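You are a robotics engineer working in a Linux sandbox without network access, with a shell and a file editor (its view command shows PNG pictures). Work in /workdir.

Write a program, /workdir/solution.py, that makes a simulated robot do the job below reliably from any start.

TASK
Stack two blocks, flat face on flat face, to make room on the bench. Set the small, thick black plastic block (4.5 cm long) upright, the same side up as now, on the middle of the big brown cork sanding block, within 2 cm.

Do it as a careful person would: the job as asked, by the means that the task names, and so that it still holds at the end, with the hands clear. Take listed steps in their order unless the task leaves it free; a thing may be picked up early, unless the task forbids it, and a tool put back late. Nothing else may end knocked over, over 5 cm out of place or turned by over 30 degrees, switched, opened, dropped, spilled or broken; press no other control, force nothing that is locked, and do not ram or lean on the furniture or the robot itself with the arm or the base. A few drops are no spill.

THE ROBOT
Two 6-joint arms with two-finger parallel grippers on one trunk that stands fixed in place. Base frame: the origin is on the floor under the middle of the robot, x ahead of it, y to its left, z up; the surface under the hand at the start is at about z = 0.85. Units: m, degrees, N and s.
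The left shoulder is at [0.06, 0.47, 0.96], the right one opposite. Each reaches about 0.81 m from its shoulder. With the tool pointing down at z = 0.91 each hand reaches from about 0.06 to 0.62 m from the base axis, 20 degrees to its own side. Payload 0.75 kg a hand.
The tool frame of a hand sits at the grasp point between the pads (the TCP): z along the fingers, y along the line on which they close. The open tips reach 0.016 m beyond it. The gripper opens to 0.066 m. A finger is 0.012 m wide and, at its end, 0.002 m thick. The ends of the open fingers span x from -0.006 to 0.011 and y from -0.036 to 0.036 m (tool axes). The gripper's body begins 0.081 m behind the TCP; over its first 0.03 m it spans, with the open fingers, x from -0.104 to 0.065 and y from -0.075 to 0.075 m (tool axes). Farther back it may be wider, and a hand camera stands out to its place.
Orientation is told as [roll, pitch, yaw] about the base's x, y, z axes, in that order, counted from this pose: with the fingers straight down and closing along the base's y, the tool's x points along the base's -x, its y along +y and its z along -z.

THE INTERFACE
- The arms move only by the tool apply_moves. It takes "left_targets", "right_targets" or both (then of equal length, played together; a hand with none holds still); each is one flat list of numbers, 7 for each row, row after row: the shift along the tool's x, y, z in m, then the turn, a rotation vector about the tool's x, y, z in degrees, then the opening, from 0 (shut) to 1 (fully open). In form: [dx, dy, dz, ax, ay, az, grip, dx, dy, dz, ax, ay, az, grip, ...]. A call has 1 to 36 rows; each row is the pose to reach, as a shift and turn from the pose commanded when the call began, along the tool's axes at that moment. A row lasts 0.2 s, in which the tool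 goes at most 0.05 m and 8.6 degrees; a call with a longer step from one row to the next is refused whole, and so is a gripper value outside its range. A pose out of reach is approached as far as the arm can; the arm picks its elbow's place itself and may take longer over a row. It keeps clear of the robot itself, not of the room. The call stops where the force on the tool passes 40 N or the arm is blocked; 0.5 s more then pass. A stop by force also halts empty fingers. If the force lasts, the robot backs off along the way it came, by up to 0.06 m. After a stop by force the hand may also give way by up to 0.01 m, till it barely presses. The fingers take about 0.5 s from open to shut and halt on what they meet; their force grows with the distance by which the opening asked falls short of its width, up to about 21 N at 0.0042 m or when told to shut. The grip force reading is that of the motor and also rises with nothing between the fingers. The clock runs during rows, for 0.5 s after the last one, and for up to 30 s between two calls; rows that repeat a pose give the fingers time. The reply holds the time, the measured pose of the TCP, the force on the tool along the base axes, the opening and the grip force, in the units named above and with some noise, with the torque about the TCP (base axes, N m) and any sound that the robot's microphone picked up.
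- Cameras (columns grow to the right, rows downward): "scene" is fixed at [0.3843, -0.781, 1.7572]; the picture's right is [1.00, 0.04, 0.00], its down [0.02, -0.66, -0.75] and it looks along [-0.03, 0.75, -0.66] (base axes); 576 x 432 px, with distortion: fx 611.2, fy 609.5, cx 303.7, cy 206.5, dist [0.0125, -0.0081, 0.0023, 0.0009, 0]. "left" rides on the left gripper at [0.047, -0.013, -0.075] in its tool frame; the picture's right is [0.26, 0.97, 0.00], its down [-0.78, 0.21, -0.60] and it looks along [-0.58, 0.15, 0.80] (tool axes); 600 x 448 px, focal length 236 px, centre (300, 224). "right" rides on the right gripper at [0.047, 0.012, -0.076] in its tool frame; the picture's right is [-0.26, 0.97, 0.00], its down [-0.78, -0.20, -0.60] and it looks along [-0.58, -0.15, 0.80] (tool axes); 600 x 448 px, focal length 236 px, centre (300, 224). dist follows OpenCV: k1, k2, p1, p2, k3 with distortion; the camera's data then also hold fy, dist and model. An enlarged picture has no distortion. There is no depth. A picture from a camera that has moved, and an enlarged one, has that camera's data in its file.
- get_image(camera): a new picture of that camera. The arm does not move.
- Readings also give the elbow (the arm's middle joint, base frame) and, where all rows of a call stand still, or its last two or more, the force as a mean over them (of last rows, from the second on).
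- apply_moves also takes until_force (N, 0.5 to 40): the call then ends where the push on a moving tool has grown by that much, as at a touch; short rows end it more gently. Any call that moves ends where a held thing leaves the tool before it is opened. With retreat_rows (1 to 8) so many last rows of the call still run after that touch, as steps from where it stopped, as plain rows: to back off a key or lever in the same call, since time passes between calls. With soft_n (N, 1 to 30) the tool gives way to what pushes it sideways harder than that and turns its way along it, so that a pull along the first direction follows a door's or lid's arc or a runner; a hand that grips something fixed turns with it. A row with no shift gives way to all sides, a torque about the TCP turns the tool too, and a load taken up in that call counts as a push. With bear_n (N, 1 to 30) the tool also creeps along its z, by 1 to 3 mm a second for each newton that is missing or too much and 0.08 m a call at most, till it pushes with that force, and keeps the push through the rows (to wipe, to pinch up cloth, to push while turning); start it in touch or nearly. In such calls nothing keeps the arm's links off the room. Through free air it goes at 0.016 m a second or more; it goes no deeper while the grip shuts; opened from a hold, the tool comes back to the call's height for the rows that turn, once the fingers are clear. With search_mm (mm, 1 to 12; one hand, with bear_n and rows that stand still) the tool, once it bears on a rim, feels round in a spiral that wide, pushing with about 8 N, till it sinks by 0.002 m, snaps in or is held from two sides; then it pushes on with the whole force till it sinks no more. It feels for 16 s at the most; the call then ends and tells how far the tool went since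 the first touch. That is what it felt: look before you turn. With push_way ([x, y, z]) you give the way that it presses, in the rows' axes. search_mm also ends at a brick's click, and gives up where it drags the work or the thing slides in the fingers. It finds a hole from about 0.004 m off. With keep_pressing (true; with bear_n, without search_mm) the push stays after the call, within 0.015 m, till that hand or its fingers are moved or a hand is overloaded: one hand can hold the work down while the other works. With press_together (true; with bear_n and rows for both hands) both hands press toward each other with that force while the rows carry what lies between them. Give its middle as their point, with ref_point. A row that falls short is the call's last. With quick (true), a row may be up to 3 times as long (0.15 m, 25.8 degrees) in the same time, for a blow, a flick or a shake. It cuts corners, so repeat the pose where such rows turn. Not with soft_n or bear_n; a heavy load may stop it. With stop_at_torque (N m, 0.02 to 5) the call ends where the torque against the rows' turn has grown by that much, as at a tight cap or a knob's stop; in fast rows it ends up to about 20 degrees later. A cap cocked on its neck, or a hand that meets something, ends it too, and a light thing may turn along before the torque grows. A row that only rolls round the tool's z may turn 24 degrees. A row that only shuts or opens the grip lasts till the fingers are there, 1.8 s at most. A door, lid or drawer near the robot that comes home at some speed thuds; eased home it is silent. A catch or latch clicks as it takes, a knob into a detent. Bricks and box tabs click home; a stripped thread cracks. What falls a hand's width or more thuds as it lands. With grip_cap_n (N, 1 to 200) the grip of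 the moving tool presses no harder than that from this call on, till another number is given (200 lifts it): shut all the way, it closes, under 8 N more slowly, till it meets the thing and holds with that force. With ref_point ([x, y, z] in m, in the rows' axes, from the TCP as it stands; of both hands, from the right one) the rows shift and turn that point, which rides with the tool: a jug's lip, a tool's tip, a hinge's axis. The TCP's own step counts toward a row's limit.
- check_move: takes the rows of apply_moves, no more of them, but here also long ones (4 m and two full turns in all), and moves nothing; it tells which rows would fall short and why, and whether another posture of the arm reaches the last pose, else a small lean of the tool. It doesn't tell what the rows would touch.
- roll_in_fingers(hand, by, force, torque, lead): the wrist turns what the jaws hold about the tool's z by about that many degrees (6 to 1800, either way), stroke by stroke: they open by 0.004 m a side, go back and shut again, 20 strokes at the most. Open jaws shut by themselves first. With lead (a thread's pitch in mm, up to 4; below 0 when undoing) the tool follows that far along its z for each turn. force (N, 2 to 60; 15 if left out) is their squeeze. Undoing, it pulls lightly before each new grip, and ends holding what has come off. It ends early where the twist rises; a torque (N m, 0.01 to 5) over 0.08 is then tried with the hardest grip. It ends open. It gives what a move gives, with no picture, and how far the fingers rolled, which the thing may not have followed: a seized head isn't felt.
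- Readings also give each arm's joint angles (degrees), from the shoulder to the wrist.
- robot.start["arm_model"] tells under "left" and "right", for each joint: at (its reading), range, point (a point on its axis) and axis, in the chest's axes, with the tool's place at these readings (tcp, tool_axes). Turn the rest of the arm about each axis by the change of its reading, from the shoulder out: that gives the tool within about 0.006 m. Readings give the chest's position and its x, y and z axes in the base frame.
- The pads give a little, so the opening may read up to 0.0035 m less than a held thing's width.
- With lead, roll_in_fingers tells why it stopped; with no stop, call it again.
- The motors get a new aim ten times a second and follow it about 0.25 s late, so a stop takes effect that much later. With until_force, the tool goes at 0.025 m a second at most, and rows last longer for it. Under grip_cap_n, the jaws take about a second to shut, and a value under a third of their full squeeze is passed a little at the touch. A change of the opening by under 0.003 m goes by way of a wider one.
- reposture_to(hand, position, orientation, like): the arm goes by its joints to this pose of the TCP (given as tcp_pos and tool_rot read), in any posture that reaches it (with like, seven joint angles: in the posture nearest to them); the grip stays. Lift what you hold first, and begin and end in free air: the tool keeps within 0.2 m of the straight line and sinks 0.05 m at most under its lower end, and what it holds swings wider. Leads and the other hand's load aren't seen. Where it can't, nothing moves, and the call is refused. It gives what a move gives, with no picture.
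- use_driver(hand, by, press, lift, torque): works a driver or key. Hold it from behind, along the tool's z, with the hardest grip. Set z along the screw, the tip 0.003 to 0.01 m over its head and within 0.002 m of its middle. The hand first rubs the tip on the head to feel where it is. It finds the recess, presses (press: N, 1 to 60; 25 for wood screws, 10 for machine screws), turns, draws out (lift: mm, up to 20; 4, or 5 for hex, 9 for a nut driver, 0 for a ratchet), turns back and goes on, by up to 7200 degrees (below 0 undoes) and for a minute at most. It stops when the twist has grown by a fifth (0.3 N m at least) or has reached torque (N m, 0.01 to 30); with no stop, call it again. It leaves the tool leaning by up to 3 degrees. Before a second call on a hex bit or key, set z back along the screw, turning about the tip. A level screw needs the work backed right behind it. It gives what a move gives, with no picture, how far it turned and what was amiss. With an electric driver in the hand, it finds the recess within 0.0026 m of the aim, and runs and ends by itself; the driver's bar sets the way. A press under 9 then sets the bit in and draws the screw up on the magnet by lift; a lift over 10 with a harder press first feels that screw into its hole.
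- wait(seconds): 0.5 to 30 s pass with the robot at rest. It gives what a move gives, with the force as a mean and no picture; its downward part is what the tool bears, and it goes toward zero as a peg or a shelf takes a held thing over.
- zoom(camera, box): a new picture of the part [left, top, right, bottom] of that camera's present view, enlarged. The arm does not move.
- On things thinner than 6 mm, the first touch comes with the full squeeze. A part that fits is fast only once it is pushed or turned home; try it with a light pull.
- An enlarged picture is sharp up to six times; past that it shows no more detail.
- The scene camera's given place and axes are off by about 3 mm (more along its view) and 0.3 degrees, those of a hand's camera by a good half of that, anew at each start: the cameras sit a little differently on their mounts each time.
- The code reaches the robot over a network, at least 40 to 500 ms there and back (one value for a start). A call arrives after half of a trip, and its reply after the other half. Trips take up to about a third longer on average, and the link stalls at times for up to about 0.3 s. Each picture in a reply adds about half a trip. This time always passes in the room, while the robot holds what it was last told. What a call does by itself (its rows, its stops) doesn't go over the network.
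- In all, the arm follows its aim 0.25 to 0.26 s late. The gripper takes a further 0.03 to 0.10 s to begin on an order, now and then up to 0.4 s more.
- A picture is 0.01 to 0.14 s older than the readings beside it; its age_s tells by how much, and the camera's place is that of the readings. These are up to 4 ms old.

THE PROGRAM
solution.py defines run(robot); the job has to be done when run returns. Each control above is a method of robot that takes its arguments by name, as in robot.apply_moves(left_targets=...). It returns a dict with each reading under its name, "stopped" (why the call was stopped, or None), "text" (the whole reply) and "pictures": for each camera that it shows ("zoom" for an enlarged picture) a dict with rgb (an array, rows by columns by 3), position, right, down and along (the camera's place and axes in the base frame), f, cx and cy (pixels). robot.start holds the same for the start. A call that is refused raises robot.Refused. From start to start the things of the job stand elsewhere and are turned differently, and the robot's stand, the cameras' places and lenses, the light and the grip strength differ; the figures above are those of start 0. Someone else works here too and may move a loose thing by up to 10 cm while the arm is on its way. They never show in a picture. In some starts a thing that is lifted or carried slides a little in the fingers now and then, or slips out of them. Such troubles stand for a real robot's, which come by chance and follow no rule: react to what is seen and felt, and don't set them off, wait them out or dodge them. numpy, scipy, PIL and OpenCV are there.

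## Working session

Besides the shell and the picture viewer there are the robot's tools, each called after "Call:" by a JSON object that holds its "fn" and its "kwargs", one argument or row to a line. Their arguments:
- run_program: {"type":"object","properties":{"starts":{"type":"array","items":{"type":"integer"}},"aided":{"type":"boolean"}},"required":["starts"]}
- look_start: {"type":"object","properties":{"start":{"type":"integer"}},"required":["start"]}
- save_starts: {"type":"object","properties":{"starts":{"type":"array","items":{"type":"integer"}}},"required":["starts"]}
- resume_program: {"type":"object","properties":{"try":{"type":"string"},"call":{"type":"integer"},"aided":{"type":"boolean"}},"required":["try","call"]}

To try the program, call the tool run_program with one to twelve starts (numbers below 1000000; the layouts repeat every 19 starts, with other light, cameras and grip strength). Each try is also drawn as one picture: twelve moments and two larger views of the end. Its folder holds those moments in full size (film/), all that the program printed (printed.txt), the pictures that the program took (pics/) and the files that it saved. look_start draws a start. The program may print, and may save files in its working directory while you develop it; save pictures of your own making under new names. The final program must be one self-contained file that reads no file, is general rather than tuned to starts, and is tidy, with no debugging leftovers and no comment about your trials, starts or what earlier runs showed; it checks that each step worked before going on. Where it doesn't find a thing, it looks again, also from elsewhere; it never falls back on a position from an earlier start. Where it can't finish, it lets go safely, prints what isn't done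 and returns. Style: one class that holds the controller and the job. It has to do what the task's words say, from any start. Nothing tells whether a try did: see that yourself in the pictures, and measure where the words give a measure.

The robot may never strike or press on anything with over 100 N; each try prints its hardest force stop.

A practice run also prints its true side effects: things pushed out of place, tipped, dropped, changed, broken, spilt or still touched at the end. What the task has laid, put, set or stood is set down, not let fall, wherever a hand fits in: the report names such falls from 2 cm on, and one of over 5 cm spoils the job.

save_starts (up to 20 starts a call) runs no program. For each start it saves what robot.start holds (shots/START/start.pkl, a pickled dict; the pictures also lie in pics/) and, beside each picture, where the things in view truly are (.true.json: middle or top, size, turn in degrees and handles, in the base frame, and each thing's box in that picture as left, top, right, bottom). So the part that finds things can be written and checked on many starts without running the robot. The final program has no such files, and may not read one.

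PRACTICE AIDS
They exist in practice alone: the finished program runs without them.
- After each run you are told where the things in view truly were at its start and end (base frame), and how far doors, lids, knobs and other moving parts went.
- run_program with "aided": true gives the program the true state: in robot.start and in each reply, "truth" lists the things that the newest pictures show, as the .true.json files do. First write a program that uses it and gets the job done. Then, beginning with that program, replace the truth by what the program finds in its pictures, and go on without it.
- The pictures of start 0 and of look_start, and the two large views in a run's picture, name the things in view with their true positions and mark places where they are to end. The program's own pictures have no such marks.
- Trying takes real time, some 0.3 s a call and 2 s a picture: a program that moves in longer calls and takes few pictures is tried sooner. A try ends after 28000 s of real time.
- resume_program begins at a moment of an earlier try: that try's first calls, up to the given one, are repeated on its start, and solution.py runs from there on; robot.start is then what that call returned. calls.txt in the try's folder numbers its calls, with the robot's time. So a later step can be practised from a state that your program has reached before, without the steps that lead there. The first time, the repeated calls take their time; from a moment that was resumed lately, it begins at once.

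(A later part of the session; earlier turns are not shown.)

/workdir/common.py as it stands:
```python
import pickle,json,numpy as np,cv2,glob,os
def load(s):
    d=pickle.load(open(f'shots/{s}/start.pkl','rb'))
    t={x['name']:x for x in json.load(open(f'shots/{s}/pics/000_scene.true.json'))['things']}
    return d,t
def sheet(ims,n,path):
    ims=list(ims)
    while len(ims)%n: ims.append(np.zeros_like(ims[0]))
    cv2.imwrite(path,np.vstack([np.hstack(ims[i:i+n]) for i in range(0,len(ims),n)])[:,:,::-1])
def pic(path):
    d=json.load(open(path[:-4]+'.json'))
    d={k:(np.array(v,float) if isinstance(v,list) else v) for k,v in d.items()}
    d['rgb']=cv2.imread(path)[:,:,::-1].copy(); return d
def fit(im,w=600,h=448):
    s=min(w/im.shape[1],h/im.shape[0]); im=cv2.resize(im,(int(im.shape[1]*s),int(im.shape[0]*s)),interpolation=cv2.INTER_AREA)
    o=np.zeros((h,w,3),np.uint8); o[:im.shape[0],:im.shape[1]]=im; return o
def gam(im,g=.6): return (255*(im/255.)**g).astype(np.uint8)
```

View /workdir/view/final_ends.png

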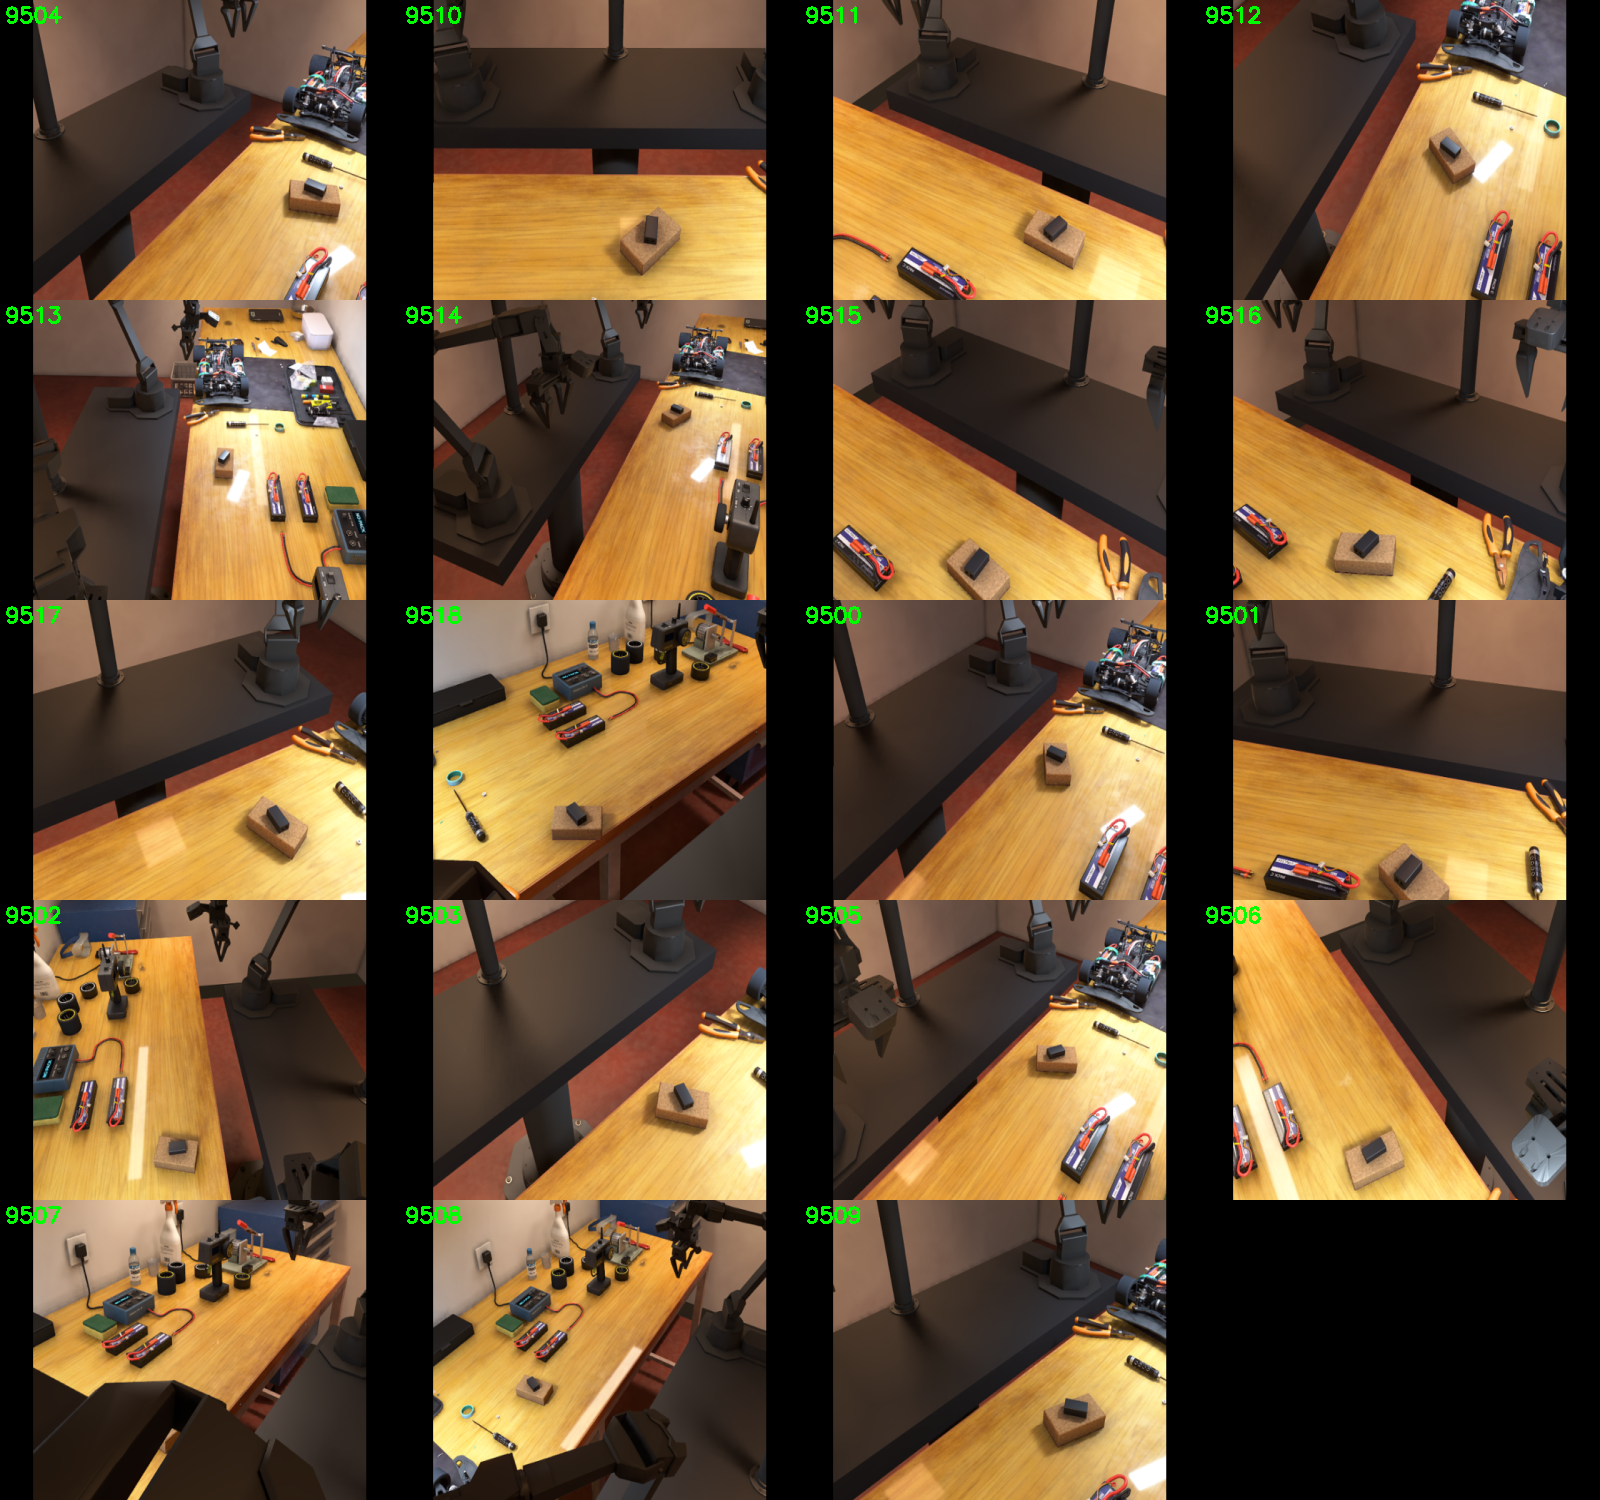

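```bash
cd /workdir && ls runs/015_start9507/pics/*.png | tail -7 && python show.py 3 480 015_start9507:-6,-5,-4,-3,-2,-1
```

```text
runs/015_start9507/pics/080_zoom.png
runs/015_start9507/pics/081_zoom.png
runs/015_start9507/pics/082_zoom.png
runs/015_start9507/pics/083_zoom.png
runs/015_start9507/pics/087_left.png
runs/015_start9507/pics/091_left.png
runs/015_start9507/pics/094_left.png
```

View /workdir/view/a.png

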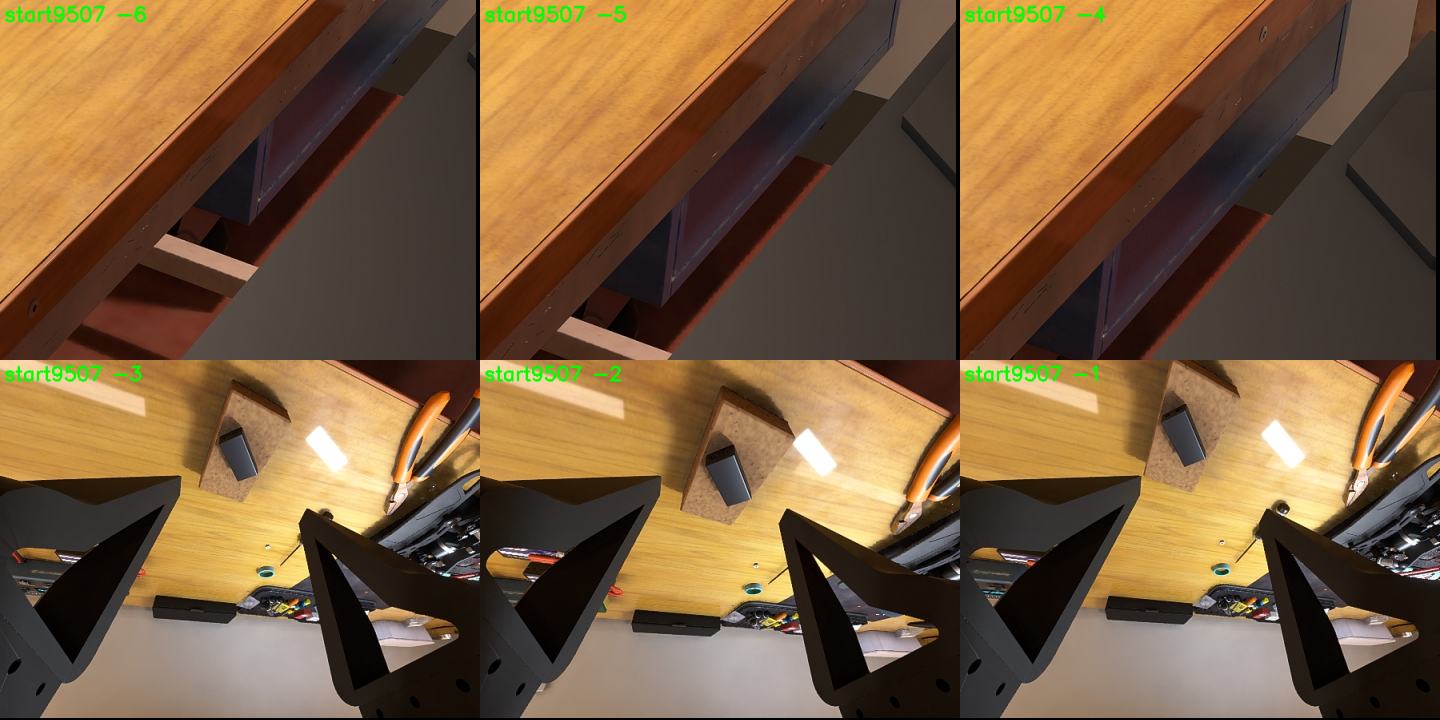

